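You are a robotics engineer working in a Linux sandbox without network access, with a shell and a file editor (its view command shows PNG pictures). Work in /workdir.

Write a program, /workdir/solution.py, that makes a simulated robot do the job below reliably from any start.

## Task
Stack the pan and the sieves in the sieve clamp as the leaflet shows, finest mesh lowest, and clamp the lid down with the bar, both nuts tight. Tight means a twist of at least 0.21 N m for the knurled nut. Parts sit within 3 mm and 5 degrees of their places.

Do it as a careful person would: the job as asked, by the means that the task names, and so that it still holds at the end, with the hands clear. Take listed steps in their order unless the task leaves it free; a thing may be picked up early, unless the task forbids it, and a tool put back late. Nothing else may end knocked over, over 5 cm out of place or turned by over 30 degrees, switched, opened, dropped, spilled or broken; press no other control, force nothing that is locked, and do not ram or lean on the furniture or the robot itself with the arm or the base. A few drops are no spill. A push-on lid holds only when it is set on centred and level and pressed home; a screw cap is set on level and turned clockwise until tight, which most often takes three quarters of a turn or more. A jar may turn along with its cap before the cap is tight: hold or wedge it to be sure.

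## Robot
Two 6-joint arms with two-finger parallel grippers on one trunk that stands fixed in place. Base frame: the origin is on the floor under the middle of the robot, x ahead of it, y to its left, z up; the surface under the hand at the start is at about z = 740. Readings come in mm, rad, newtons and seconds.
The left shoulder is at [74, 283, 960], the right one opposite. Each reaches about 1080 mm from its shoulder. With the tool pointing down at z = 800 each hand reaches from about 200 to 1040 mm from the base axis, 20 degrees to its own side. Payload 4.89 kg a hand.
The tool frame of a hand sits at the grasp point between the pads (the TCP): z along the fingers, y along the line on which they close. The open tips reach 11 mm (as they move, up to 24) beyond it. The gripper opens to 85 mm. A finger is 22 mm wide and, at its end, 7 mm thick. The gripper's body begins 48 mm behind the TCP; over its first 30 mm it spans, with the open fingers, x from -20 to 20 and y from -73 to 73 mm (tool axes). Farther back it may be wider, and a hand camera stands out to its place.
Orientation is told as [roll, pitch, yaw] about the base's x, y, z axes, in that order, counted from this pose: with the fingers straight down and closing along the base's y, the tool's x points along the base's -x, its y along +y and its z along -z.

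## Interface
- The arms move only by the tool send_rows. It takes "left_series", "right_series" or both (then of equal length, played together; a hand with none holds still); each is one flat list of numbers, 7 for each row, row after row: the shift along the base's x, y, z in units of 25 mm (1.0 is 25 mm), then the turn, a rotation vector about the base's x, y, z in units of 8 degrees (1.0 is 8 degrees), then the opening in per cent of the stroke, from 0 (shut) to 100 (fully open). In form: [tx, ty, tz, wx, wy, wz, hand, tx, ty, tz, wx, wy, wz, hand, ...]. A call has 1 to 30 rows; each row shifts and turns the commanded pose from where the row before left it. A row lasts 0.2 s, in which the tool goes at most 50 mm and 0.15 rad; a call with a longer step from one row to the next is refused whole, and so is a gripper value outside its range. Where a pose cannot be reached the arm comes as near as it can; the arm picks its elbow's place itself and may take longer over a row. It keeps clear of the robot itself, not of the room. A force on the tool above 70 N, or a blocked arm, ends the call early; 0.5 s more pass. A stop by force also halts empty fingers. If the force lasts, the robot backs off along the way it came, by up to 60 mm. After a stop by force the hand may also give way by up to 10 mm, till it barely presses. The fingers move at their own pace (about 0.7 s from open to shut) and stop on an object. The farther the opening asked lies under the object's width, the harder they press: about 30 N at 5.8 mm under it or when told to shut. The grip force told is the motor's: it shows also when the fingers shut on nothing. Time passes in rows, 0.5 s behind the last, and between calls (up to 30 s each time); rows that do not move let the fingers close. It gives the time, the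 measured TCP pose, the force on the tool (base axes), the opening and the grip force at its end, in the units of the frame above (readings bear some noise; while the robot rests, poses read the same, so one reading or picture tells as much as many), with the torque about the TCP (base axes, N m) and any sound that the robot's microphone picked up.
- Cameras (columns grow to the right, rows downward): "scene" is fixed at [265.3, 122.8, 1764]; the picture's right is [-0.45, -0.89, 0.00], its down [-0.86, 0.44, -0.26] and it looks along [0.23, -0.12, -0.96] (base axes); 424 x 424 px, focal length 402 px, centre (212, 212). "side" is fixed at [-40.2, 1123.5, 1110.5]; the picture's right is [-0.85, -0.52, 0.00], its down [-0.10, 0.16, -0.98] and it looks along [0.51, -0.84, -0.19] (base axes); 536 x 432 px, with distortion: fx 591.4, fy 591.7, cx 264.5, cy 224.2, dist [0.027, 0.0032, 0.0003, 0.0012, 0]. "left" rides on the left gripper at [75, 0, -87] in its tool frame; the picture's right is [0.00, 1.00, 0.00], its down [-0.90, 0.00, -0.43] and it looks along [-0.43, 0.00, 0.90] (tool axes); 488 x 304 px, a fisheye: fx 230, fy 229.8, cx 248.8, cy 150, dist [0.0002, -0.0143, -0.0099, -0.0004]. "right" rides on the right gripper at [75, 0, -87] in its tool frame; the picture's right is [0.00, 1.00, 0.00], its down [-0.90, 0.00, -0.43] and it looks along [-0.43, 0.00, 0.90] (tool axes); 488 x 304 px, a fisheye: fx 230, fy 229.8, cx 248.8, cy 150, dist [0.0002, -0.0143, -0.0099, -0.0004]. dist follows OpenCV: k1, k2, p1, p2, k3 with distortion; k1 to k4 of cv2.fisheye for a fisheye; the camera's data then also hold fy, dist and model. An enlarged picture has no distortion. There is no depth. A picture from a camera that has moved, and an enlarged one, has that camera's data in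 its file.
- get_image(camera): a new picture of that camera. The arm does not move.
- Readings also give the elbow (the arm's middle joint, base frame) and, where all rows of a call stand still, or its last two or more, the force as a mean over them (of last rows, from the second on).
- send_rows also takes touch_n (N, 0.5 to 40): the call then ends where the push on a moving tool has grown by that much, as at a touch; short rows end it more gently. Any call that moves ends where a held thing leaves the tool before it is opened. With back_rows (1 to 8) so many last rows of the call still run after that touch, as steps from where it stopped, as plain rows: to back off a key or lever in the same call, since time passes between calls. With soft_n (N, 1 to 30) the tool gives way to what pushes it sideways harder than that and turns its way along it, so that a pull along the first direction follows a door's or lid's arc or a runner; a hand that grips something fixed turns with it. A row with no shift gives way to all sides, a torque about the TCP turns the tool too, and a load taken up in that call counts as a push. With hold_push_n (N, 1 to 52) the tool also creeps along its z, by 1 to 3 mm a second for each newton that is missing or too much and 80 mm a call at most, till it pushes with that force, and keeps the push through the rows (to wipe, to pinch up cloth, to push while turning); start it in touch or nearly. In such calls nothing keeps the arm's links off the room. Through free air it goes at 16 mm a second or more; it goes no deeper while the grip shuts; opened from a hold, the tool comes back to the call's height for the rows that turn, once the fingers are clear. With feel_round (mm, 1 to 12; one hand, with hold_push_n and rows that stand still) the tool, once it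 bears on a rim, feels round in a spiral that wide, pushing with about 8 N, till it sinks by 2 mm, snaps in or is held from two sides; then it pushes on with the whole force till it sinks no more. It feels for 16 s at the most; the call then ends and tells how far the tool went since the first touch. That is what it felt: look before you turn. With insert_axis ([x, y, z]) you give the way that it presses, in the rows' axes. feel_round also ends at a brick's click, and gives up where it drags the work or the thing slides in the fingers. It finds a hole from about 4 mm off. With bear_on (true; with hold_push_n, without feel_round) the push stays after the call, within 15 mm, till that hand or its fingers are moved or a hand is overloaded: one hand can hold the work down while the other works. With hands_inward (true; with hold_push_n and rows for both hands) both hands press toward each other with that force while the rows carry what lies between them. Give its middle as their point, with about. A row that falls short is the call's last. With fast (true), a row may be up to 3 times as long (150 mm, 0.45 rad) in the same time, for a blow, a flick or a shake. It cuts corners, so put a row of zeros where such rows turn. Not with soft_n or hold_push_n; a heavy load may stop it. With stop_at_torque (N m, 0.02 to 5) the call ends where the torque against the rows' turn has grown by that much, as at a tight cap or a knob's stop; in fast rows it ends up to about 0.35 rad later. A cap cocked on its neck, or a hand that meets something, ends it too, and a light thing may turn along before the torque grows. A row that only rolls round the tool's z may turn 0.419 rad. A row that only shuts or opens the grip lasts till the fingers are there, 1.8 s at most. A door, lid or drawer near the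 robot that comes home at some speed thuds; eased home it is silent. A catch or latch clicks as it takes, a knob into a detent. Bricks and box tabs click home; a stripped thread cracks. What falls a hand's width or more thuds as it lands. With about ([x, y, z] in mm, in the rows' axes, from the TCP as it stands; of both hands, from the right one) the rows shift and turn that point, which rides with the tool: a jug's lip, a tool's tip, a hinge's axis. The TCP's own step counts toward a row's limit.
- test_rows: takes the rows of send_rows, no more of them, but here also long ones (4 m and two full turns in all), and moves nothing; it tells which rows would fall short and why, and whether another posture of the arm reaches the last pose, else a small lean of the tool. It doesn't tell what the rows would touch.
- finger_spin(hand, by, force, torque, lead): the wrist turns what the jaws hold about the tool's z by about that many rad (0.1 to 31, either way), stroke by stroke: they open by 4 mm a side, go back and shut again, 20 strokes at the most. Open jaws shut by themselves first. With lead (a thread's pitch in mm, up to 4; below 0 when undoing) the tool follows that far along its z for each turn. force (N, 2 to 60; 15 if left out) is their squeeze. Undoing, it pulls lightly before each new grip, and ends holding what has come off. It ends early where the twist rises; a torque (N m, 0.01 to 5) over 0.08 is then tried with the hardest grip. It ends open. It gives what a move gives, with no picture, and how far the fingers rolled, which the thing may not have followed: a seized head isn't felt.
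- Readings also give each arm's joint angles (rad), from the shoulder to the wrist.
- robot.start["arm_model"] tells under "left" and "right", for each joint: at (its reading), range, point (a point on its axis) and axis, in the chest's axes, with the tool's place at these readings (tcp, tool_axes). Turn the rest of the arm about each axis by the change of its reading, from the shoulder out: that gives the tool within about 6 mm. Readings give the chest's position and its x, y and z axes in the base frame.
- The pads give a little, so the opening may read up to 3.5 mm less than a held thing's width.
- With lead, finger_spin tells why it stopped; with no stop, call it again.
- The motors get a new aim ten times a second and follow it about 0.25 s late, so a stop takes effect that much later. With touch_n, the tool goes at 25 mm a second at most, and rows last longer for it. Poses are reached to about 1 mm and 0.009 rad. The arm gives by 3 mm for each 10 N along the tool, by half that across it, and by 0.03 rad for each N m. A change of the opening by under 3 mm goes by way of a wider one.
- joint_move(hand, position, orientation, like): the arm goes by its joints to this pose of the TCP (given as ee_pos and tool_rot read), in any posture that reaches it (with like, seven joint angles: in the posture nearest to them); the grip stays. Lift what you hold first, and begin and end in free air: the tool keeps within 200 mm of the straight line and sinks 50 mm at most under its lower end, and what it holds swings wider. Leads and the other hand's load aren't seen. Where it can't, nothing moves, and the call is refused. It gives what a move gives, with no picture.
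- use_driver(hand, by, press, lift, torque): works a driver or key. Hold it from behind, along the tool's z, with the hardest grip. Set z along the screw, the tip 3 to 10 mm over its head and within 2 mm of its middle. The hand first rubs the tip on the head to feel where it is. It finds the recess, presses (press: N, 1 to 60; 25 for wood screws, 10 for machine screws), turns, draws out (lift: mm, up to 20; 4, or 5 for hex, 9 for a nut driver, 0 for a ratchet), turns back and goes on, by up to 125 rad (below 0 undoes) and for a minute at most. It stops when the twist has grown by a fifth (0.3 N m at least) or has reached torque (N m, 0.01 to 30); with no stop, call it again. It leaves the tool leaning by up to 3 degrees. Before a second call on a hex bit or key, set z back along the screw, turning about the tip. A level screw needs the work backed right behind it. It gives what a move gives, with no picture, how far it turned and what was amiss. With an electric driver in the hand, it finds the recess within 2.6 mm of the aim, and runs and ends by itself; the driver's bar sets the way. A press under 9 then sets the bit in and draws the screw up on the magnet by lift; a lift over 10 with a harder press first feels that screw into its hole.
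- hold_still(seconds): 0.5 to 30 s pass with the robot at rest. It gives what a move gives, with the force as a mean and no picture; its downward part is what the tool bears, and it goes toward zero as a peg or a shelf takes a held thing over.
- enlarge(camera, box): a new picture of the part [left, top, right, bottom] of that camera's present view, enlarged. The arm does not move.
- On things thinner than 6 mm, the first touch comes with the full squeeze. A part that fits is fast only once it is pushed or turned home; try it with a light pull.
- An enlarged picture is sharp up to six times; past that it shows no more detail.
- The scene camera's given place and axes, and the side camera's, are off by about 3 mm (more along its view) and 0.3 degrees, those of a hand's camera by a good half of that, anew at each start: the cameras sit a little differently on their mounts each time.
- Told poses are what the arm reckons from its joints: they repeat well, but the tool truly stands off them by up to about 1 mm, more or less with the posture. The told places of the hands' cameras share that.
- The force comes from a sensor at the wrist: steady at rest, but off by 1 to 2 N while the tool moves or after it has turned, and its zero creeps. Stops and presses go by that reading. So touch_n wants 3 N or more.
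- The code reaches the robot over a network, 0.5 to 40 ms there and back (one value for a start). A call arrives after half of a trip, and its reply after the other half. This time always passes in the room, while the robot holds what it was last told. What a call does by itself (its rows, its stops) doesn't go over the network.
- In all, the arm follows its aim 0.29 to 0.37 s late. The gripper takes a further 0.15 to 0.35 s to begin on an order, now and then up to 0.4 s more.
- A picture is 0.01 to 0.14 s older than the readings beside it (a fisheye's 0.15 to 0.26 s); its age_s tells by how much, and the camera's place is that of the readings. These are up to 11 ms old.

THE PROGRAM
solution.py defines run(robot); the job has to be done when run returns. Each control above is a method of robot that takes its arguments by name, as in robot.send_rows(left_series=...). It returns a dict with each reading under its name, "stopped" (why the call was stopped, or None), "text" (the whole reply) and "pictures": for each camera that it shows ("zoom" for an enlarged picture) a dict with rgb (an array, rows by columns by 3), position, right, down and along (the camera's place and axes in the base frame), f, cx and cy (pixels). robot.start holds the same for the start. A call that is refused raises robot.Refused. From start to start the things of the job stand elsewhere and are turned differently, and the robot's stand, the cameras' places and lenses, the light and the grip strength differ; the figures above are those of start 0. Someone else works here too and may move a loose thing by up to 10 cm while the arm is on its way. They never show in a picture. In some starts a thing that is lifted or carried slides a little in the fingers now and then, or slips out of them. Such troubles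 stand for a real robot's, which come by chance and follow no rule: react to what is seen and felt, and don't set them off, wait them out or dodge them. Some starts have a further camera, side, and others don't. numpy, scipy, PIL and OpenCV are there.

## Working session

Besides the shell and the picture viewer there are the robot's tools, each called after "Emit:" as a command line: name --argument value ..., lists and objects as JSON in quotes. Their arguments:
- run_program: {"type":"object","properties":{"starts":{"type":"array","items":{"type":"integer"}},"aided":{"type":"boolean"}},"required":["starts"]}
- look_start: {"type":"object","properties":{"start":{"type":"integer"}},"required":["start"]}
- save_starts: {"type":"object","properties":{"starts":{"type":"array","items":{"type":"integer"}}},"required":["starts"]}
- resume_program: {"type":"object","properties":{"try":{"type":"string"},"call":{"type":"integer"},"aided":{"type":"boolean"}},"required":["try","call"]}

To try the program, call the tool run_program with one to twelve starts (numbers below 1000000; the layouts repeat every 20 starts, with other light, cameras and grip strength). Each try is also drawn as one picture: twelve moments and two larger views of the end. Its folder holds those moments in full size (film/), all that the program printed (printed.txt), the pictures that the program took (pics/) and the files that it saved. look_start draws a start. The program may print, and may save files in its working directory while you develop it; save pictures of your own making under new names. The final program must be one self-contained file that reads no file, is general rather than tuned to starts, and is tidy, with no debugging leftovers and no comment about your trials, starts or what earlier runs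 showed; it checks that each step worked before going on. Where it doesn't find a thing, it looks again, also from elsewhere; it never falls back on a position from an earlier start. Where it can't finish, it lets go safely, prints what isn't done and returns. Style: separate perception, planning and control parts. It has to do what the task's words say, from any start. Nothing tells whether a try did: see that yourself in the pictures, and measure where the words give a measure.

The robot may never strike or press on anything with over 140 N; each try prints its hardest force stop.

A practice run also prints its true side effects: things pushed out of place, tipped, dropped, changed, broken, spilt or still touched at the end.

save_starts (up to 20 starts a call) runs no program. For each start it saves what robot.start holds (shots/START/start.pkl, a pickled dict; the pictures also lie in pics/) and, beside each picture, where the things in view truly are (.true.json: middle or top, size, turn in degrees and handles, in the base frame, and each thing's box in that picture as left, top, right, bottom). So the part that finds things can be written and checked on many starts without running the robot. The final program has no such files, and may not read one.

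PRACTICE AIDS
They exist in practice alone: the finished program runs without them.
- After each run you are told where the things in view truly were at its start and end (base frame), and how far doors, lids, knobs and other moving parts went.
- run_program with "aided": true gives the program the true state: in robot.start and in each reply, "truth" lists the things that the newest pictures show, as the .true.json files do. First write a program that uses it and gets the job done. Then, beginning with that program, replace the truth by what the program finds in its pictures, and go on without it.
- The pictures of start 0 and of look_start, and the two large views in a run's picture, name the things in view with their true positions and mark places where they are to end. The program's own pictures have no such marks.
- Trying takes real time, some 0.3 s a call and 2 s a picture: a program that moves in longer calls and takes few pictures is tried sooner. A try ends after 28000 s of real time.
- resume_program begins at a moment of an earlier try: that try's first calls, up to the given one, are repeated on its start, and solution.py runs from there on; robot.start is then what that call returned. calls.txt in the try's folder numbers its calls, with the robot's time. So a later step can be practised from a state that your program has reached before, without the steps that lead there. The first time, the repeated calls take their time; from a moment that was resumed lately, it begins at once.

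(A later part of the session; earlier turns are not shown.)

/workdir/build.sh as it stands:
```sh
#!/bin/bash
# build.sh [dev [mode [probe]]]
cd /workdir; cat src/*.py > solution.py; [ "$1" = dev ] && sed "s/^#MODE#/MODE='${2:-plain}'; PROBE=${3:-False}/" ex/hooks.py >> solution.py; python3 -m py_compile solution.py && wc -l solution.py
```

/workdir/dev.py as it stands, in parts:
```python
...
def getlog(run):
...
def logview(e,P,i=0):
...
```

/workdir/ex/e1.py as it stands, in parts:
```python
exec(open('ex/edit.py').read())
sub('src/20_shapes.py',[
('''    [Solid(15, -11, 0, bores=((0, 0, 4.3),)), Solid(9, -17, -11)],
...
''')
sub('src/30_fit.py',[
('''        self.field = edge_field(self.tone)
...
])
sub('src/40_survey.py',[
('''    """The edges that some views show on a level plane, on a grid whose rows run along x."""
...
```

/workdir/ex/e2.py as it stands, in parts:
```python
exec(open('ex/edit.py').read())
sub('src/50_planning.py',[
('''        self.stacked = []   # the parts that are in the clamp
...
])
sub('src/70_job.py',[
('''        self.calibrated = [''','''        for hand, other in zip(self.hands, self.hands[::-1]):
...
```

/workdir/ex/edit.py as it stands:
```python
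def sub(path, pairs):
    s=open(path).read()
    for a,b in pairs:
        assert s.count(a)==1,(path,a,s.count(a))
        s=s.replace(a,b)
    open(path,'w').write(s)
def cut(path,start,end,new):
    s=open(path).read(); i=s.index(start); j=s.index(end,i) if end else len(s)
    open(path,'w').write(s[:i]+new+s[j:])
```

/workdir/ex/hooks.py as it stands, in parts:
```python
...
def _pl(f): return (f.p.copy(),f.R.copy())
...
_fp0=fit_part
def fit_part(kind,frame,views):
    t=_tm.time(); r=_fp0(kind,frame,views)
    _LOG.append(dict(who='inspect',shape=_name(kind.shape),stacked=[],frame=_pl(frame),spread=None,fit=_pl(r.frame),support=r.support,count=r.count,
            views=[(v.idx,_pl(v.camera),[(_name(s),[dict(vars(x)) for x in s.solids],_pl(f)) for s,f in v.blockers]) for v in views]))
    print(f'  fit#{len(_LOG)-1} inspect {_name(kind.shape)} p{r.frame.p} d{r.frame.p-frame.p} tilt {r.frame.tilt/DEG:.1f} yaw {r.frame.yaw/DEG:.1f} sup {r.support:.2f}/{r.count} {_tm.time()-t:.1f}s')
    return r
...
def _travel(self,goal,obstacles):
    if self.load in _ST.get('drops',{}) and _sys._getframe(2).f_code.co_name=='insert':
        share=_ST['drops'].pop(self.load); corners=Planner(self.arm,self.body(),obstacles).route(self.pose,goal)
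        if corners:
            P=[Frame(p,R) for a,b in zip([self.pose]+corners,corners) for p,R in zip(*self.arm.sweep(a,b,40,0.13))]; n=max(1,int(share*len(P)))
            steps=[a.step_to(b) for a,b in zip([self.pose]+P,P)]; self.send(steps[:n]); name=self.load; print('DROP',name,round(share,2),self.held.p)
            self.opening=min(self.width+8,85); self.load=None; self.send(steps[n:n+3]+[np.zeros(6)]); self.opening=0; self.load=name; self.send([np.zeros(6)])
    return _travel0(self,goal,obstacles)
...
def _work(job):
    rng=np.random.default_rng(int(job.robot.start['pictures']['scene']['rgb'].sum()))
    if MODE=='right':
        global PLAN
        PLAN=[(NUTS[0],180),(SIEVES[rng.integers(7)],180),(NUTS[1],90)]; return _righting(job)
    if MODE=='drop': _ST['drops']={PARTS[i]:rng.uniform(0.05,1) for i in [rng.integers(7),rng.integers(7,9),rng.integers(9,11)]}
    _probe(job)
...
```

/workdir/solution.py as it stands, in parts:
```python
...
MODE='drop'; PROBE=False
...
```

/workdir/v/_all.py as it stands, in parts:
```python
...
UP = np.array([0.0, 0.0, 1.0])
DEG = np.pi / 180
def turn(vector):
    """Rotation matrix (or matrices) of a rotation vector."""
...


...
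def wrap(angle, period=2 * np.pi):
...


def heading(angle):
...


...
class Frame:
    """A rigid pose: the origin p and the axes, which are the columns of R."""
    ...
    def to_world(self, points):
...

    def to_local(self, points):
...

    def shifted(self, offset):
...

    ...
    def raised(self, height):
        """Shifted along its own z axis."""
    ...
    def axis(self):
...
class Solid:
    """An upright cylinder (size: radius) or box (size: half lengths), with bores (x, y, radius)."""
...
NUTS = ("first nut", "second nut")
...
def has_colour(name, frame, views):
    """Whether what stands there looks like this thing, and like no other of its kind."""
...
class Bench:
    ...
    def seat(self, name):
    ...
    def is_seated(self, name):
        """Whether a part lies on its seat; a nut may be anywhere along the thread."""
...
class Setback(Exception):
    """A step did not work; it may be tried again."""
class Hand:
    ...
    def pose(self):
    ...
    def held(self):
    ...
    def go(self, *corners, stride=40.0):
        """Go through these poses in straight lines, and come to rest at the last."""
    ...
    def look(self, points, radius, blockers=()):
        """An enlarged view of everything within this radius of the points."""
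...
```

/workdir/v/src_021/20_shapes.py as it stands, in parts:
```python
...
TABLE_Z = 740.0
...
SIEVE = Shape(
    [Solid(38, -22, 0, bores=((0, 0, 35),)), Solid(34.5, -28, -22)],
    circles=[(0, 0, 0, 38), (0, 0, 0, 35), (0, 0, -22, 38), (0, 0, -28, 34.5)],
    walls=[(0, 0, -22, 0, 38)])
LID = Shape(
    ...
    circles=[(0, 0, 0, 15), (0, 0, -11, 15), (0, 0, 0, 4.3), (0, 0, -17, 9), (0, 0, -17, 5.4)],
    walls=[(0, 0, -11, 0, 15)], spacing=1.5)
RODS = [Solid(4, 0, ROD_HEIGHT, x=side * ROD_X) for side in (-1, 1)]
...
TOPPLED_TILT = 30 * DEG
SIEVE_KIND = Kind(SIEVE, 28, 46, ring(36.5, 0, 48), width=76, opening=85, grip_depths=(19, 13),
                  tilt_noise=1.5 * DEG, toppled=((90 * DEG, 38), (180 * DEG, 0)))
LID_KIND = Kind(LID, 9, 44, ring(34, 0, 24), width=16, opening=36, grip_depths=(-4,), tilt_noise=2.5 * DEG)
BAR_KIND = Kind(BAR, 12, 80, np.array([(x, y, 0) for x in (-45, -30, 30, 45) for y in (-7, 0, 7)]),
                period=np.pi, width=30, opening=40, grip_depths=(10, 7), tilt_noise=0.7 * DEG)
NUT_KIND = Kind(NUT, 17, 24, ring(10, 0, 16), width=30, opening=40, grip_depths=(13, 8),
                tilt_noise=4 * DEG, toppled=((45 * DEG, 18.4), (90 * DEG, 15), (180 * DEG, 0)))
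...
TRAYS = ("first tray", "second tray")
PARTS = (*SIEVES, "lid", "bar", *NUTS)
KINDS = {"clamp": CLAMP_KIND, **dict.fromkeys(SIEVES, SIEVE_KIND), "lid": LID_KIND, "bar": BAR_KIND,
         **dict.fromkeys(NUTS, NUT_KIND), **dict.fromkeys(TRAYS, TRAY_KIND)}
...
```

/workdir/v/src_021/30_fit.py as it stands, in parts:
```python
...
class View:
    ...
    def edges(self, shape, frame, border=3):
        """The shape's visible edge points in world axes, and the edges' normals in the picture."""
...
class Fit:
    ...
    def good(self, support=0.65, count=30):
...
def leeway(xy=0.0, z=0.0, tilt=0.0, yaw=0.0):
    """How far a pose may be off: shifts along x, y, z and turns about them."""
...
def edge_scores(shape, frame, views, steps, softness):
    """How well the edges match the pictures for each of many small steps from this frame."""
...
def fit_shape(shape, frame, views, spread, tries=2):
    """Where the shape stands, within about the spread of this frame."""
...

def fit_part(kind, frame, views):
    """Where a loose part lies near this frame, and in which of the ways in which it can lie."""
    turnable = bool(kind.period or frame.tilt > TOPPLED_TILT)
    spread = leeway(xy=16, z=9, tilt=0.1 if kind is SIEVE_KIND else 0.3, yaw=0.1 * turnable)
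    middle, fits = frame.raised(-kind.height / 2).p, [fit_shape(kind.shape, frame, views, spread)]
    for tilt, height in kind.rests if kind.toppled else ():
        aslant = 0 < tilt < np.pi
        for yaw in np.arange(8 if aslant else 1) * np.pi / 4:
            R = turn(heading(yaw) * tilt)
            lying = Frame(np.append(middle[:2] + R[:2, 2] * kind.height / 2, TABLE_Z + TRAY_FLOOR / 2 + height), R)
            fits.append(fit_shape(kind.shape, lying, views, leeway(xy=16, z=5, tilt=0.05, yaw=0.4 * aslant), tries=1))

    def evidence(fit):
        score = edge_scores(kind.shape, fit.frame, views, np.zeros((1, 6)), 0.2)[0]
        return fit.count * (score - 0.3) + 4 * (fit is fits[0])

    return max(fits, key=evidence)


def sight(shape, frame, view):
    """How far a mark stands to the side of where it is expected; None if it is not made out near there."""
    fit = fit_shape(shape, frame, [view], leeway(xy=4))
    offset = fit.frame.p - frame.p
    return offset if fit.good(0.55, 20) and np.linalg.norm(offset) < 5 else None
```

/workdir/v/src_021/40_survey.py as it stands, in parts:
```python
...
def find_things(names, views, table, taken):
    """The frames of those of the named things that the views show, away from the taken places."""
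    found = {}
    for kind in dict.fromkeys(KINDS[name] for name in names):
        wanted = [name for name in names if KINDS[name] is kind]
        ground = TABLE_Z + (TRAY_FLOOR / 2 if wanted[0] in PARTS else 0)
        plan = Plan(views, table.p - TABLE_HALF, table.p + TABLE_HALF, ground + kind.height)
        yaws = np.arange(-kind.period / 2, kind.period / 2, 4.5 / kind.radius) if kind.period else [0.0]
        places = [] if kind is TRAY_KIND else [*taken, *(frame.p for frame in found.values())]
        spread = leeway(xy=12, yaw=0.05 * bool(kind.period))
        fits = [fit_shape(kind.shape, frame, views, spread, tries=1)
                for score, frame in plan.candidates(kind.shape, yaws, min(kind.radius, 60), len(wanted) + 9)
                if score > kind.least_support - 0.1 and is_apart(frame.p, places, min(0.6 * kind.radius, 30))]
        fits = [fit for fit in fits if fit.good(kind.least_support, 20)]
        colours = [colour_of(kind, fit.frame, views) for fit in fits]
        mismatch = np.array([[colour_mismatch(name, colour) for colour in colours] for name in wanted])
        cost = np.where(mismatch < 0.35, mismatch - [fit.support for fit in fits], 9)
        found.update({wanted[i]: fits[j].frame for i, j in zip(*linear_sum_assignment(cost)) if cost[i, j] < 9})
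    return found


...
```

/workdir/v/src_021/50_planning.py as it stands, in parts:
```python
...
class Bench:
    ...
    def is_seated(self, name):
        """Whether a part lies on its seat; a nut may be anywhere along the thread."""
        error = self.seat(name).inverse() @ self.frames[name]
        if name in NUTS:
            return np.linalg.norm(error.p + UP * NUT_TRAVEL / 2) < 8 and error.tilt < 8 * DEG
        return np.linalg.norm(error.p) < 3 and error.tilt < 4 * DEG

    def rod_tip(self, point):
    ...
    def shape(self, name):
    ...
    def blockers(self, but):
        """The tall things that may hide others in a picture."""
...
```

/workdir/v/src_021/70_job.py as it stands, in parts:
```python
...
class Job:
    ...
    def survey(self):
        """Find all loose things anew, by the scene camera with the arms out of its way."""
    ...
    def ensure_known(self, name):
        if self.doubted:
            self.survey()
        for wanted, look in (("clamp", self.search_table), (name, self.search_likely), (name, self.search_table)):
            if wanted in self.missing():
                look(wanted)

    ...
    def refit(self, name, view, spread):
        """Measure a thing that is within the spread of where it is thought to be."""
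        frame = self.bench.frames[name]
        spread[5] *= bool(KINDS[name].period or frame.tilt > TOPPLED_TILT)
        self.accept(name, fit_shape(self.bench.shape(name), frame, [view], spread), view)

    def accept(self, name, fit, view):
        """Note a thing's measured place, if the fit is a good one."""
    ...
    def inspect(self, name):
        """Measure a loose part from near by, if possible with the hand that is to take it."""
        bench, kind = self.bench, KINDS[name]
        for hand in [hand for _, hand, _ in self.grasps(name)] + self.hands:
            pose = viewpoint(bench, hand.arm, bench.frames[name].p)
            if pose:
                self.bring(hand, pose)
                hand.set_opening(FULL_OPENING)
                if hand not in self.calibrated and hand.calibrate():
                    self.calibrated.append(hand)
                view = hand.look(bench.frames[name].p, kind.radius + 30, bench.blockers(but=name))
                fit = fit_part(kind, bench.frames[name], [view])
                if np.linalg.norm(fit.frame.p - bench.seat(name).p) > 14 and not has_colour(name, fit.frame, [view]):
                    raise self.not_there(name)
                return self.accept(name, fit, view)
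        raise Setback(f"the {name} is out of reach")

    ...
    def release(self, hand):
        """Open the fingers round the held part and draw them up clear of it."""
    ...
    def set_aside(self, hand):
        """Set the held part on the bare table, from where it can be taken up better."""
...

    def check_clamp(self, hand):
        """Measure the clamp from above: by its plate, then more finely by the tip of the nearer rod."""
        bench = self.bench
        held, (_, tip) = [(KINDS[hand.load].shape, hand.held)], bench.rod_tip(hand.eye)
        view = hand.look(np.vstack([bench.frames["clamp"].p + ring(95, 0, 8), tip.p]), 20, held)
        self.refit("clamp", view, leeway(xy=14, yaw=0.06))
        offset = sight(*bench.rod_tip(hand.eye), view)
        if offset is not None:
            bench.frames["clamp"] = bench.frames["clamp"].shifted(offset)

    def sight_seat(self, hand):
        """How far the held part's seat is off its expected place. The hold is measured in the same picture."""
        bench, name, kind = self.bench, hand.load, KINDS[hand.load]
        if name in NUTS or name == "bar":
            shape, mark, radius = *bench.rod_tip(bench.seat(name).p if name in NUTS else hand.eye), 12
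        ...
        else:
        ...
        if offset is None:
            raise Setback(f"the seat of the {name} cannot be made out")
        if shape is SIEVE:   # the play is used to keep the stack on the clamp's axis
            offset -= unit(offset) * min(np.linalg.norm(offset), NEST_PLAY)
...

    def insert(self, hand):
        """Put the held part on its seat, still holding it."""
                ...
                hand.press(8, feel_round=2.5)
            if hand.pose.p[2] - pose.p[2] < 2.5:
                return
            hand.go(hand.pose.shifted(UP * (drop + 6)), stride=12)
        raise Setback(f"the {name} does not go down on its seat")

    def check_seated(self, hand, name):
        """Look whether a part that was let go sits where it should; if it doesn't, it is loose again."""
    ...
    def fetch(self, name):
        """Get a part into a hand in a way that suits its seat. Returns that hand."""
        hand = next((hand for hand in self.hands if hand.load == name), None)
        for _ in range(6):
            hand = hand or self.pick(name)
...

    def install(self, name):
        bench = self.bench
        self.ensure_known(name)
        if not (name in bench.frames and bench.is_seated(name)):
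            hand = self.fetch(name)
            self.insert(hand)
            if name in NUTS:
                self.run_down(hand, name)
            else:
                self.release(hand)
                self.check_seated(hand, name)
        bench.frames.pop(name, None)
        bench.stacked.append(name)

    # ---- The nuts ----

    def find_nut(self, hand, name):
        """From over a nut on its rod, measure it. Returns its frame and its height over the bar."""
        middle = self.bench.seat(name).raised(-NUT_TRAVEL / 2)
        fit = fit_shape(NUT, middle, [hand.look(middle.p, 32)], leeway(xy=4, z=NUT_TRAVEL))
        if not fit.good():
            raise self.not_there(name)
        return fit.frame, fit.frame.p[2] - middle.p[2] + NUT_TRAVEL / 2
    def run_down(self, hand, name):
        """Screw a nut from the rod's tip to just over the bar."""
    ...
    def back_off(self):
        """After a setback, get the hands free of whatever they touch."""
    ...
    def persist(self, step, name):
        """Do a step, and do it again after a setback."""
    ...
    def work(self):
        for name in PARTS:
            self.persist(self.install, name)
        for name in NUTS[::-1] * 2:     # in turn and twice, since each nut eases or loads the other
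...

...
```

```bash
cd /workdir && cat > ex/e3.py <<'E'
import sys; sys.path.insert(0,'ex')
from edit import sub,cut
sub('src/20_shapes.py',[
("""    [Solid(38, -22, 0, bores=((0, 0, 35),)), Solid(34.5, -28, -22)],
    circles=[(0, 0, 0, 38), (0, 0, 0, 35), (0, 0, -22, 38), (0, 0, -28, 34.5)],
""","""    [Solid(38, -22, 0, bores=((0, 0, 35),)), Solid(35, -20, -19), Solid(34.5, -28, -20, bores=((0, 0, 31.25),))],
    circles=[(0, 0, 0, 38), (0, 0, 0, 35), (0, 0, -22, 38),
             (0, 0, -26, 34.5), (0, 0, -28, 33), (0, 0, -27.5, 31.25), (0, 0, -20.5, 31.25)],
"""),
("toppled=((90 * DEG, 38), (180 * DEG, 0)))","toppled=((17 * DEG, 36), (34 * DEG, 42), (90 * DEG, 38), (180 * DEG, 0)))"),
("    walls=[(0, 0, -11, 0, 15)], spacing=1.5)","    walls=[(0, 0, -11, 0, 15), (0, 0, -17, -11, 9)], spacing=1.5)"),
])
cut('src/30_fit.py','def fit_part','def sight','''def lifted_onto(ground, shape, fit, eye):
    """The fit moved along the line of sight, in which it is least sure, till the shape is not under the ground."""
    frame = fit.frame
    lowest = frame.to_world(shape.edges(frame.to_local(frame.p - UP * 1e4))[0])[:, 2].min()
    sunk = max(ground(frame.p) - 1.5 - lowest, 0)
    return replace(fit, frame=frame.shifted((eye - frame.p) * sunk / (eye - frame.p)[2]))


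def fit_part(kind, frame, view, ground):
    """Where a loose part lies near this frame, and in which of the ways in which it can lie."""
    turnable = bool(kind.period or frame.tilt > TOPPLED_TILT)
    middle = frame.raised(-kind.height / 2).p
    guesses = [(frame, leeway(xy=16, z=9, tilt=0.1 if kind is SIEVE_KIND else 0.3, yaw=0.1 * turnable), 2),
               (frame, leeway(xy=40, z=15, tilt=0.15, yaw=0.3 * turnable), 2)]
    for tilt, height in kind.rests if kind.toppled else ():
        aslant = 0 < tilt < np.pi
        for yaw in np.arange(8 if aslant else 1) * np.pi / 4:
            R = turn(heading(yaw) * tilt)
            lying = Frame(np.append(middle[:2] + R[:2, 2] * kind.height / 2, ground(middle) + height), R)
            guesses.append((lying, leeway(xy=20, z=5, tilt=0.12, yaw=0.4 * aslant), 1))
    fits = [lifted_onto(ground, kind.shape, fit_shape(kind.shape, guess, [view], spread, tries), view.camera.p)
            for guess, spread, tries in guesses]

    def evidence(fit):
        score = edge_scores(kind.shape, fit.frame, [view], np.zeros((1, 6)), 0.2)[0]
        return fit.count * (score - 0.3) + 4 * (fit is fits[0])

    return max(fits, key=evidence)


''')
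sub('src/40_survey.py',[
("""        cost = np.where(mismatch < 0.35, mismatch - [fit.support for fit in fits], 9)
""","""        later = 0.001 * np.arange(len(wanted))[:, None]     # of two alike, the one needed first is left missing
        cost = np.where(mismatch < 0.35, mismatch - later - [fit.support for fit in fits], 9)
"""),
])
sub('src/50_planning.py',[
("""        return np.linalg.norm(error.p) < 3 and error.tilt < 4 * DEG
""","""        turned = 0 if name == "lid" else abs(wrap(error.yaw, np.pi))
        return np.linalg.norm(error.p) < 3 and max(error.tilt, turned) < 4.5 * DEG

    def ground(self, point):
        \"\"\"The height of the table under a point, or of the tray or the clamp's plate that lies there.\"\"\"
        for name in ("clamp", *TRAYS):
            frame, floor = self.frames.get(name), KINDS[name].shape.solids[0]
            if frame and (np.abs(frame.to_local(point)[:2]) < floor.size).all():
                return frame.p[2] + floor.z1
        return TABLE_Z
"""),
])
sub('src/70_job.py',[
("""        self.accept(name, fit_shape(self.bench.shape(name), frame, [view], spread), view)
""","""        fit = fit_shape(self.bench.shape(name), frame, [view], spread)
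        if name in PARTS:
            fit = lifted_onto(self.bench.ground, KINDS[name].shape, fit, view.camera.p)
        self.accept(name, fit, view)
"""),
("fit = fit_part(kind, bench.frames[name], [view])","fit = fit_part(kind, bench.frames[name], view, bench.ground)"),
("view = hand.look(bench.frames[name].p, kind.radius + 30, bench.blockers(but=name))","view = hand.look(bench.frames[name].p, kind.radius + 35, bench.blockers(but=name))"),
])
sub('ex/hooks.py',[("def fit_part(kind,frame,views):\n    t=_tm.time(); r=_fp0(kind,frame,views)","def fit_part(kind,frame,view,ground):\n    t=_tm.time(); r=_fp0(kind,frame,view,ground); views=[view]"),
("frame=_pl(frame),spread=None,","frame=_pl(frame),spread=None,things={n:_pl(f) for n,f in ground.__self__.frames.items()},")])
E
python3 ex/e3.py && cat > ex/t3.py <<'E'
exec(open('dev.py').read())
from multiprocessing import Pool
cv2.setNumThreads(1)
KK={'SIEVE':SIEVE_KIND,'NUT':NUT_KIND,'LID':LID_KIND,'BAR':BAR_KIND}
def one(d):
    L,P=getlog(d[5:]); out=[]; t=time.time(); n=0
    for i,e in enumerate(L):
        if 'inspect' in e['who']:
            old=Frame(*e['fit']); g=740 if e['support']<.9 or old.p[2]<KK[e['shape']].height+742.5 or old.tilt>.03 else 744
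            r=fit_part(KK[e['shape']],Frame(*e['frame']),logview(e,P),lambda p:g); n+=1
            if np.linalg.norm(r.frame.p-old.p)>2 or np.arccos(min(1,r.frame.axis@old.axis))>3*DEG or r.support<e['support']-.06:
                out.append(f"   #{i} {e['shape']} old {old.p} {old.tilt/DEG:.0f} {e['support']:.2f} new {r.frame.p} {r.frame.tilt/DEG:.0f} {r.support:.2f}")
    return '\n'.join([f'{d} {n} {(time.time()-t)/n:.1f}s']+out)
print('\n'.join(Pool(2).map(one,sorted(sum((glob.glob('runs/'+a+'*') for a in sys.argv[1:]),[])),1)))
E
time python3 ex/t3.py 021 022
```

```text
runs/021_start141 13 3.3s
   #70 BAR old [ 838.49 -522.61  755.51] 13 0.94 new [ 837.11 -522.2   757.41] 13 0.94
runs/021_start142 14 3.1s
   #74 BAR old [ 726.17 -219.13  749.41] 1 0.96 new [ 724.64 -219.28  751.37] 1 0.96
runs/021_start145 11 2.8s
runs/021_start147 12 2.8s
runs/021_start150 13 2.7s
runs/021_start151 12 2.9s
runs/022_start148 21 2.6s
runs/022_start149 15 3.0s
   #47 SIEVE old [735.89 152.33 762.58] 1 0.89 new [735.78 152.57 739.93] 179 0.94
runs/022_start154 24 2.5s
   #63 LID old [680.65 301.47 749.81] 1 0.09 new [683.66 325.48 754.5 ] 7 0.12
   #106 NUT old [386.53 -98.34 750.83] 89 0.97 new [ 387.25 -100.43  753.65] 89 0.98
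runs/022_start155 17 2.6s
   #95 NUT old [ 608.98 -137.59  751.9 ] 90 0.95 new [ 607.72 -137.93  753.56] 90 0.95
runs/022_start156 25 1.8s
   #78 BAR old [ 684.99 -186.93  933.2 ] 30 0.63 new [ 655.28 -176.56  929.94] 1 0.93
   #79 BAR old [ 853.06 -551.    753.42] 1 0.05 new [ 798.31 -578.46  754.94] 4 0.28
   #81 BAR old [ 686.03 -179.52  933.01] 31 0.63 new [ 655.36 -176.68  930.04] 1 0.93
   #84 BAR old [ 685.34 -179.88  928.06] 10 0.67 new [ 654.6  -176.94  931.72] 1 0.97
   #85 BAR old [ 686.32 -179.33  929.53] 14 0.52 new [ 653.77 -177.26  929.  ] 1 0.96
   #87 BAR old [ 682.49 -190.83  937.07] 30 0.62 new [ 655.34 -176.59  930.17] 1 0.92
   #88 BAR old [ 704.01 -301.55  760.99] 21 0.59 new [ 725.3  -332.4   759.19] 7 0.61
   #90 BAR old [ 683.28 -193.18  930.94] 14 0.66 new [ 654.41 -176.47  932.  ] 1 0.96
   #91 BAR old [ 676.65 -212.64  931.07] 30 0.48 new [ 653.67 -177.28  929.35] 1 0.96
   #93 BAR old [ 684.85 -179.28  929.82] 9 0.67 new [ 654.16 -175.43  933.79] 3 0.91
   #94 BAR old [ 690.45 -161.1   929.88] 40 0.64 new [ 655.54 -177.17  929.68] 2 0.91
   #96 BAR old [ 683.73 -188.75  930.99] 18 0.68 new [ 654.47 -176.7   931.61] 1 0.96
   #97 BAR old [ 684.4  -193.73  930.81] 25 0.55 new [ 654.96 -176.4   930.18] 1 0.93
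runs/022_start157 34 3.1s
   #15 SIEVE old [705.86 106.61 766.6 ] 92 0.52 new [699.66 125.06 784.  ] 32 0.90
   #17 SIEVE old [664.55 -75.36 792.39] 3 0.80 new [663.81 -78.29 789.67] 2 0.80
   #18 SIEVE old [709.66 127.31 766.35] 18 0.57 new [698.95 124.19 784.21] 32 0.93
   #19 SIEVE old [665.4   31.49 782.97] 95 0.30 new [704.08 108.24 771.47] 9 0.68
   #20 SIEVE old [707.61 126.75 770.63] 20 0.58 new [698.91 124.13 784.2 ] 32 0.94
   #23 SIEVE old [706.39 109.07 778.35] 84 0.36 new [699.14 124.74 784.94] 32 0.78
   #24 SIEVE old [655.12  47.06 769.27] 2 0.26 new [651.    66.03 785.44] 48 0.51
   #25 SIEVE old [706.63 119.53 770.1 ] 11 0.77 new [698.67 123.64 784.7 ] 32 0.97
   #31 SIEVE old [705.5  127.7  777.08] 78 0.61 new [698.61 123.01 784.01] 30 0.94
   #32 SIEVE old [674.33  83.08 774.8 ] 86 0.42 new [702.3   75.23 783.08] 11 0.52
   #33 SIEVE old [693.52 116.76 772.4 ] 21 0.66 new [697.4  122.72 783.38] 32 0.80
   #110 NUT old [ 785.33 -235.46  757.1 ] 90 0.97 new [ 805.3  -240.82  757.56] 47 0.80
   #112 NUT old [ 784.54 -237.49  753.45] 90 0.99 new [ 783.37 -236.5   756.13] 90 0.98
real	5m24.982s
user	9m10.745s
sys	0m21.353s
```

```bash
cd /workdir && cat > ex/e4.py <<'E'
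import sys; sys.path.insert(0,'ex')
from edit import sub,cut
cut('src/30_fit.py','def fit_part','def sight','''def lying_poses(kind, middle, ground):
    """(frame, spread) for each way in which a part can lie with its middle over this point."""
    for tilt, height in kind.rests if kind.toppled else ():
        aslant = 0 < tilt < np.pi
        for yaw in np.arange(8 if aslant else 1) * np.pi / 4:
            R = turn(heading(yaw) * tilt)
            place = np.append(middle[:2] + R[:2, 2] * kind.height / 2, ground(middle) + height)
            yield Frame(place, R), leeway(xy=16, z=5, tilt=0.12, yaw=0.4 * aslant)


def fit_part(kind, frame, view, ground):
    """Where a loose part lies near this frame, and in which of the ways in which it can lie."""
    def fit_from(guess, spread, tries):
        return lifted_onto(ground, kind.shape, fit_shape(kind.shape, guess, [view], spread, tries), view.camera.p)

    def evidence(fit):
        score = edge_scores(kind.shape, fit.frame, [view], np.zeros((1, 6)), 0.2)[0]
        return fit.count * (score - 0.3) + 4 * (fit is near)

    turnable = bool(kind.period or frame.tilt > TOPPLED_TILT)
    best = near = fit_from(frame, leeway(xy=16, z=9, tilt=0.1 if kind is SIEVE_KIND else 0.3, yaw=0.1 * turnable), 2)
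    for _ in range(3):
        others = [fit_from(frame, leeway(xy=40, z=15, tilt=0.15, yaw=0.3 * turnable), 2)]
        others += [fit_from(*guess, 1) for guess in lying_poses(kind, frame.raised(-kind.height / 2).p, ground)]
        best = max([best, *others], key=evidence)
        if best.good(0.88):
            break
        frame = best.frame
    return best


''')
E
python3 ex/e4.py; time python3 ex/t3.py 022_start157 022_start154 022_start155 022_start148 019
```

```text
runs/019_start100 6 3.1s
runs/019_start104 7 3.1s
   #21 NUT old [407.65 186.13 741.52] 179 0.99 new [408.94 185.85 739.97] 178 0.96
runs/019_start109 10 3.3s
   #13 NUT old [367.35  62.62 739.11] 179 0.92 new [365.79  60.88 741.72] 179 0.95
runs/022_start148 21 3.6s
runs/022_start154 24 3.7s
   #63 LID old [680.65 301.47 749.81] 1 0.09 new [683.81 325.57 754.23] 8 0.12
   #106 NUT old [386.53 -98.34 750.83] 89 0.97 new [ 387.25 -100.43  753.65] 89 0.98
runs/022_start155 17 3.7s
   #95 NUT old [ 608.98 -137.59  751.9 ] 90 0.95 new [ 607.72 -137.93  753.56] 90 0.95
runs/022_start157 34 4.9s
   #15 SIEVE old [705.86 106.61 766.6 ] 92 0.52 new [699.68 125.14 783.91] 32 0.91
   #17 SIEVE old [664.55 -75.36 792.39] 3 0.80 new [663.82 -78.91 789.01] 2 0.76
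   #18 SIEVE old [709.66 127.31 766.35] 18 0.57 new [698.94 124.19 784.21] 32 0.94
   #19 SIEVE old [665.4   31.49 782.97] 95 0.30 new [698.55 123.35 783.73] 31 1.00
   #20 SIEVE old [707.61 126.75 770.63] 20 0.58 new [698.95 124.15 784.15] 32 0.94
   #23 SIEVE old [706.39 109.07 778.35] 84 0.36 new [699.05 124.84 784.85] 32 0.80
   #24 SIEVE old [655.12  47.06 769.27] 2 0.26 new [650.94  67.81 783.64] 48 0.58
   #25 SIEVE old [706.63 119.53 770.1 ] 11 0.77 new [698.66 123.63 784.73] 32 0.97
   #31 SIEVE old [705.5  127.7  777.08] 78 0.61 new [698.58 123.18 784.18] 30 0.94
   #32 SIEVE old [674.33  83.08 774.8 ] 86 0.42 new [727.96  69.04 769.03] 4 0.71
   #33 SIEVE old [693.52 116.76 772.4 ] 21 0.66 new [697.85 122.86 784.38] 31 0.90
   #112 NUT old [ 784.54 -237.49  753.45] 90 0.99 new [ 783.37 -236.5   756.13] 90 0.98
real	5m9.589s
user	7m16.483s
sys	0m18.688s
```

```bash
cd /workdir && cat > ex/e5.py <<'E'
import sys; sys.path.insert(0,'ex')
from edit import sub,cut
sub('src/70_job.py',[
("""        if self.doubted:
            self.survey()
""","""        if self.doubted & {"clamp", name}:
            self.survey()
"""),
("""                if np.linalg.norm(fit.frame.p - bench.seat(name).p) > 14 and not has_colour(name, fit.frame, [view]):
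""","""                on_seat = np.linalg.norm(fit.frame.p - bench.seat(name).raised(6).p) < 14
                if not on_seat and not has_colour(name, fit.frame, [view]):
"""),
("""            raise Setback(f"the seat of the {name} cannot be made out")
""","""            raise self.doubt_stack(f"the seat of the {name} cannot be made out")
"""),
("""            if hand.pose.p[2] - pose.p[2] < 2.5:
                return
            hand.go(hand.pose.shifted(UP * (drop + 6)), stride=12)
        raise Setback(f"the {name} does not go down on its seat")
""","""            if -5 < hand.pose.p[2] - pose.p[2] < 2.5:
                return
            hand.go(hand.pose.shifted(UP * (drop + 6)), stride=12)
        raise self.doubt_stack(f"the {name} does not come to rest at the height of its seat")
"""),
("""    def check_clamp(self, hand):
""","""    def doubt_stack(self, trouble):
        \"\"\"A setback that may lie with the topmost part in the clamp, which is therefore seen to again.\"\"\"
        del self.bench.stacked[-1:]
        return Setback(trouble)

    def check_clamp(self, hand):
"""),
("""        hand = next((hand for hand in self.hands if hand.load == name), None)
""","""        hand = next((hand for hand in self.hands if hand.load), None)
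"""),
])
cut('src/70_job.py','    def install(self','    # ---- The nuts','''    def install(self, name):
        bench = self.bench
        for hand in self.hands:
            if hand.load not in (None, name):
                self.set_aside(hand)
        self.ensure_known(name)
        if not (name in bench.frames and bench.is_seated(name)):
            hand = self.fetch(name)
            self.insert(hand)
            if name in NUTS:
                self.run_down(hand, name)
            else:
                self.release(hand)
                self.check_seated(hand, name)
        bench.frames.pop(name, None)
        bench.stacked.append(name)

    def stack_up_to(self, name):
        while name not in self.bench.stacked:
            self.install(PARTS[len(self.bench.stacked)])

''')
sub('src/70_job.py',[("self.persist(self.install, name)","self.persist(self.stack_up_to, name)")])
sub('ex/hooks.py',[
("""    if MODE=='drop':""","""    if MODE in('nuts','sieves'):
        def step(name):
            try: job.stack_up_to(name)
            except Setback as e:
                if not _ST.pop('just',0): raise
                job.back_off()
        for name in PARTS:
            for k in range({'bar':2,NUTS[0]:4,NUTS[1]:4}.get(name,0) if MODE=='nuts' else int(name in PARTS[:8])):
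                if name in job.bench.stacked: break
                _ST['drops']={name:rng.uniform(0.1,1)}; job.persist(step,name)
            _ST['drops']={}; job.persist(job.stack_up_to,name)
    if MODE=='drop':"""),
("print('DROP',name,round(share,2),self.held.p)","print('DROP',name,round(share,2),self.held.p); _ST['just']=1"),
])
E
python3 ex/e5.py && ./build.sh dev nuts
```

```text
1871 solution.py
```

Emit:
run_program --starts '[158,159,160,161]'

```text
start 158: the program ran to its end; ended at 934 s after 324 calls; force stops 0; side effects: sieves nut0 on the floor; sieves bar was dropped, not set down; sieves nut0 was dropped, not set down; picture: runs/023_start158/film.png
truly, at the start (base frame, mm): sieve clamp middle [721.0, -39.0, 843.0], turned 45.0 degrees; sieve pan middle [748.0, -379.0, 758.0], turned -57.0 degrees; purple sieve middle [785.0, 181.0, 758.0], turned -95.0 degrees; blue sieve middle [603.0, 171.0, 758.0], turned 130.0 degrees; green sieve middle [782.0, -251.0, 758.0], turned -15.0 degrees; yellow sieve middle [532.0, -17.0, 754.0], turned -60.0 degrees; orange sieve middle [803.0, 276.0, 758.0], turned -90.0 degrees; red sieve middle [408.0, 107.0, 754.0], turned 135.0 degrees; sieve lid middle [695.0, 276.0, 761.0], turned -90.0 degrees; clamp bar middle [551.0, -234.0, 758.0], turned 91.0 degrees; knurled nut middle [653.0, -350.0, 752.0], turned 76.0 degrees; knurled nut middle [956.0, -331.0, 748.0], turned 16.0 degrees; sieve tray middle [695.0, 220.0, 745.0], turned -90.0 degrees; sieve clamp tray middle [673.0, -333.0, 746.0], turned -91.0 degrees
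truly, at the end (base frame, mm): sieve clamp middle [721.0, -39.0, 843.0], turned 45.0 degrees; sieve pan middle [722.0, -40.0, 772.0], turned 45.0 degrees; purple sieve middle [721.0, -40.0, 794.0], turned -136.0 degrees; blue sieve middle [721.0, -39.0, 816.0], turned 45.0 degrees; green sieve middle [722.0, -39.0, 838.0], turned 44.0 degrees; yellow sieve middle [722.0, -39.0, 859.0], turned -137.0 degrees; orange sieve middle [722.0, -39.0, 881.0], turned -136.0 degrees; red sieve middle [722.0, -39.0, 903.0], turned 43.0 degrees; sieve lid middle [722.0, -40.0, 928.0], turned -136.0 degrees; clamp bar middle [721.0, -39.0, 926.0], turned -136.0 degrees; knurled nut middle [1075.0, 1559.0, 14.0], turned 81.0 degrees; knurled nut middle [956.0, -331.0, 748.0], turned 16.0 degrees
s not in the clamp; the first nut is not tight; the second nut is not tight
END real 1856 cpu 889
                                                                                                                                                                                                                                                                                                                                                                                                                                                                                                                                                                                                                                                                                                                                                                                                                                                                                                                                                                                                                                                                                                                                                                                                                                                                                                                                                                                                                                                                                                                                                                 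                                                                                                                                                                                                                                                                                                                                                                                                                                                                                                                                                                                                                                                                                                                                                                                                                                                                                                                               .

start 159: the program ran to its end; ended at 739 s after 325 calls; force stops 0; side effects: none; picture: runs/023_start159/film.png
truly, at the start (base frame, mm): sieve clamp middle [669.0, -33.0, 843.0], turned -127.0 degrees; sieve pan middle [695.0, -274.0, 758.0], turned -90.0 degrees; purple sieve middle [818.0, 28.0, 754.0], turned -179.0 degrees; blue sieve middle [567.0, 284.0, 758.0], turned 119.0 degrees; green sieve middle [803.0, -274.0, 758.0], turned -90.0 degrees; yellow sieve middle [649.0, 154.0, 758.0], turned -107.0 degrees; orange sieve middle [775.0, 154.0, 758.0], turned 31.0 degrees; red sieve middle [498.0, 19.0, 754.0], turned 28.0 degrees; sieve lid middle [681.0, 287.0, 761.0], turned -98.0 degrees; clamp bar middle [566.0, -296.0, 759.0], turned 12.0 degrees; knurled nut middle [458.0, -223.0, 748.0], turned 92.0 degrees; knurled nut middle [625.0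, -172.0, 748.0], turned -73.0 degrees; sieve clamp tray middle [695.0, -330.0, 746.0], turned -90.0 degrees; sieve tray middle [673.0, 232.0, 745.0], turned -98.0 degrees; sieve stack leaflet middle [976.0, -79.0, 873.0], turned -91.0 degrees
truly, at the end (base frame, mm): sieve clamp middle [669.0, -33.0, 843.0], turned -127.0 degrees; sieve pan middle [669.0, -32.0, 772.0], turned -127.0 degrees; purple sieve middle [670.0, -33.0, 794.0], turned -126.0 degrees; blue sieve middle [669.0, -33.0, 816.0], turned -126.0 degrees; green sieve middle [669.0, -33.0, 838.0], turned -128.0 degrees; yellow sieve middle [670.0, -33.0, 859.0], turned -126.0 degrees; orange sieve middle [669.0, -32.0, 881.0], turned 52.0 degrees; red sieve middle [669.0, -33.0, 903.0], turned 52.0 degrees; sieve lid middle [669.0, -34.0, 928.0], turned -135.0 degrees; clamp bar middle [670.0, -33.0, 926.0], turned 53.0 degrees; knurled nut middle [485.0, -112.0, 748.0], turned -118.0 degrees; knurled nut middle [669.0, -58.0, 941.0], turned -68.0 degrees
is not in the clamp; the first nut is not tight; the second nut is not tight
END real 821 cpu 226
                                                                                                                                                                                                                                                                                                                                                                                                                                                                                                                                                                                                                                                                                                                                                                                                                                                                                                                                                                                                                                                                                                                                                                                                                                                                                                       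                                                                                                                                                                                                                                                                                                                                                                                                                                                                                                                                                                                                                                                                                                                                                                                                                                                                                                                                                                                                                                                                                                                                                                                         .

start 160: the program ran to its end; ended at 895 s after 299 calls; force stops 0; side effects: sieves bar was dropped, not set down; sieves nut1 was dropped, not set down; picture: runs/023_start160/film.png
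truly, at the start (base frame, mm): sieve clamp middle [544.0, 64.0, 843.0], turned 77.0 degrees; sieve pan middle [646.0, -146.0, 758.0], turned 95.0 degrees; purple sieve middle [763.0, 249.0, 758.0], turned -92.0 degrees; blue sieve middle [530.0, 230.0, 758.0], turned -149.0 degrees; green sieve middle [769.0, -183.0, 758.0], turned -9.0 degrees; yellow sieve middle [655.0, 253.0, 758.0], turned -92.0 degrees; orange sieve middle [535.0, 387.0, 758.0], turned -6.0 degrees; red sieve middle [703.0, 80.0, 754.0], turned 107.0 degrees; sieve lid middle [660.0, 381.0, 761.0], turned 111.0 degrees; clamp bar middle [455.0, -200.0, 753.0], turned -171.0 degrees; knurled nut middle [622.0, -241.0, 752.0], turned -103.0 degrees; knurled nut middle [624.0, -302.0, 752.0], turned -47.0 degrees; sieve clamp tray middle [663.0, -210.0, 746.0], turned -84.0 degrees; sieve tray middle [657.0, 309.0, 745.0], turned -92.0 degrees
truly, at the end (base frame, mm): sieve clamp middle [544.0, 64.0, 843.0], turned 77.0 degrees; sieve pan middle [545.0, 63.0, 772.0], turned 78.0 degrees; purple sieve middle [544.0, 63.0, 794.0], turned -103.0 degrees; blue sieve middle [544.0, 63.0, 816.0], turned 78.0 degrees; green sieve middle [544.0, 64.0, 838.0], turned -101.0 degrees; yellow sieve middle [544.0, 64.0, 859.0], turned -104.0 degrees; orange sieve middle [544.0, 64.0, 881.0], turned 76.0 degrees; red sieve middle [544.0, 63.0, 903.0], turned 78.0 degrees; sieve lid middle [545.0, 63.0, 928.0], turned 100.0 degrees; clamp bar middle [544.0, 65.0, 926.0], turned 77.0 degrees; knurled nut middle [622.0, -241.0, 752.0], turned -103.0 degrees; knurled nut middle [575.0, 11.0, 766.0], turned 17.0 degrees; sieve clamp tray middle [663.0, -210.0, 746.0], turned -84.0 degrees
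 not in the clamp; the first nut is not tight; the second nut is not tight
END real 2504 cpu 1557
                                                                                                                                                                                                                                                                                                                                                                                                                                                                                                                                                                                                                                                                                                                                                                                                                                                                                                                                                                                                                                                                                                                                                                                                                                                                                                                                                                                                                                                                                                                                                                                                                                                                                                                                                                                                                                                                                                                                                                                                                                                                                                                                                                                                                                                                                                                                                                                              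                                                                                                  .

start 161: the program ran to its end; ended at 403 s after 70 calls; force stops 0; side effects: none; picture: runs/023_start161/film.png
truly, at the start (base frame, mm): sieve clamp middle [536.0, -152.0, 843.0], turned -30.0 degrees; sieve pan middle [741.0, -110.0, 754.0], turned -18.0 degrees; purple sieve middle [862.0, -60.0, 754.0], turned 168.0 degrees; blue sieve middle [545.0, 264.0, 756.0], turned 66.0 degrees; green sieve middle [749.0, -328.0, 758.0], turned -117.0 degrees; yellow sieve middle [669.0, 135.0, 758.0], turned 179.0 degrees; orange sieve middle [819.0, 147.0, 758.0], turned 32.0 degrees; red sieve middle [517.0, 104.0, 754.0], turned -159.0 degrees; sieve lid middle [624.0, -4.0, 757.0], turned -177.0 degrees; clamp bar middle [838.0, -521.0, 753.0], turned 10.0 degrees; knurled nut middle [841.0, -365.0, 752.0], turned 177.0 degrees; knurled nut middle [921.0, -453.0, 751.0], turned 58.0 degrees; sieve clamp tray middle [745.0, -380.0, 746.0], turned -90.0 degrees; sieve tray middle [745.0, 170.0, 745.0], turned -90.0 degrees
truly, at the end (base frame, mm): sieve clamp middle [536.0, -152.0, 843.0], turned -30.0 degrees; sieve pan middle [536.0, -152.0, 772.0], turned -30.0 degrees; purple sieve middle [862.0, -60.0, 754.0], turned 168.0 degrees; blue sieve middle [545.0, 264.0, 756.0], turned 66.0 degrees; green sieve middle [749.0, -328.0, 758.0], turned -117.0 degrees; yellow sieve middle [669.0, 135.0, 758.0], turned 179.0 degrees; orange sieve middle [819.0, 147.0, 758.0], turned 32.0 degrees; red sieve middle [517.0, 104.0, 754.0], turned -159.0 degrees; sieve lid middle [624.0, -4.0, 757.0], turned -177.0 degrees; clamp bar middle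 [838.0, -521.0, 753.0], turned 10.0 degrees; knurled nut middle [841.0, -365.0, 752.0], turned 177.0 degrees; knurled nut middle [921.0, -453.0, 751.0], turned 58.0 degrees
 not in the clamp; the first nut is not tight; the second nut is not tight
END real 2004 cpu 1398
                                                                                                                                                                                                                                                                                                                                                                                                                                                                                                                                                                                                                                                                                                                                                                                                                                                                                                                                                                                                                                                                                                                                                                                                                                                                                                                                                                                                                                                                                                                                                                                                                                                                                                                                                                                                                                                                                                                                                                                                                                                                                                                                                                                                                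                                                                                                                                                                                                                                                                                .
```

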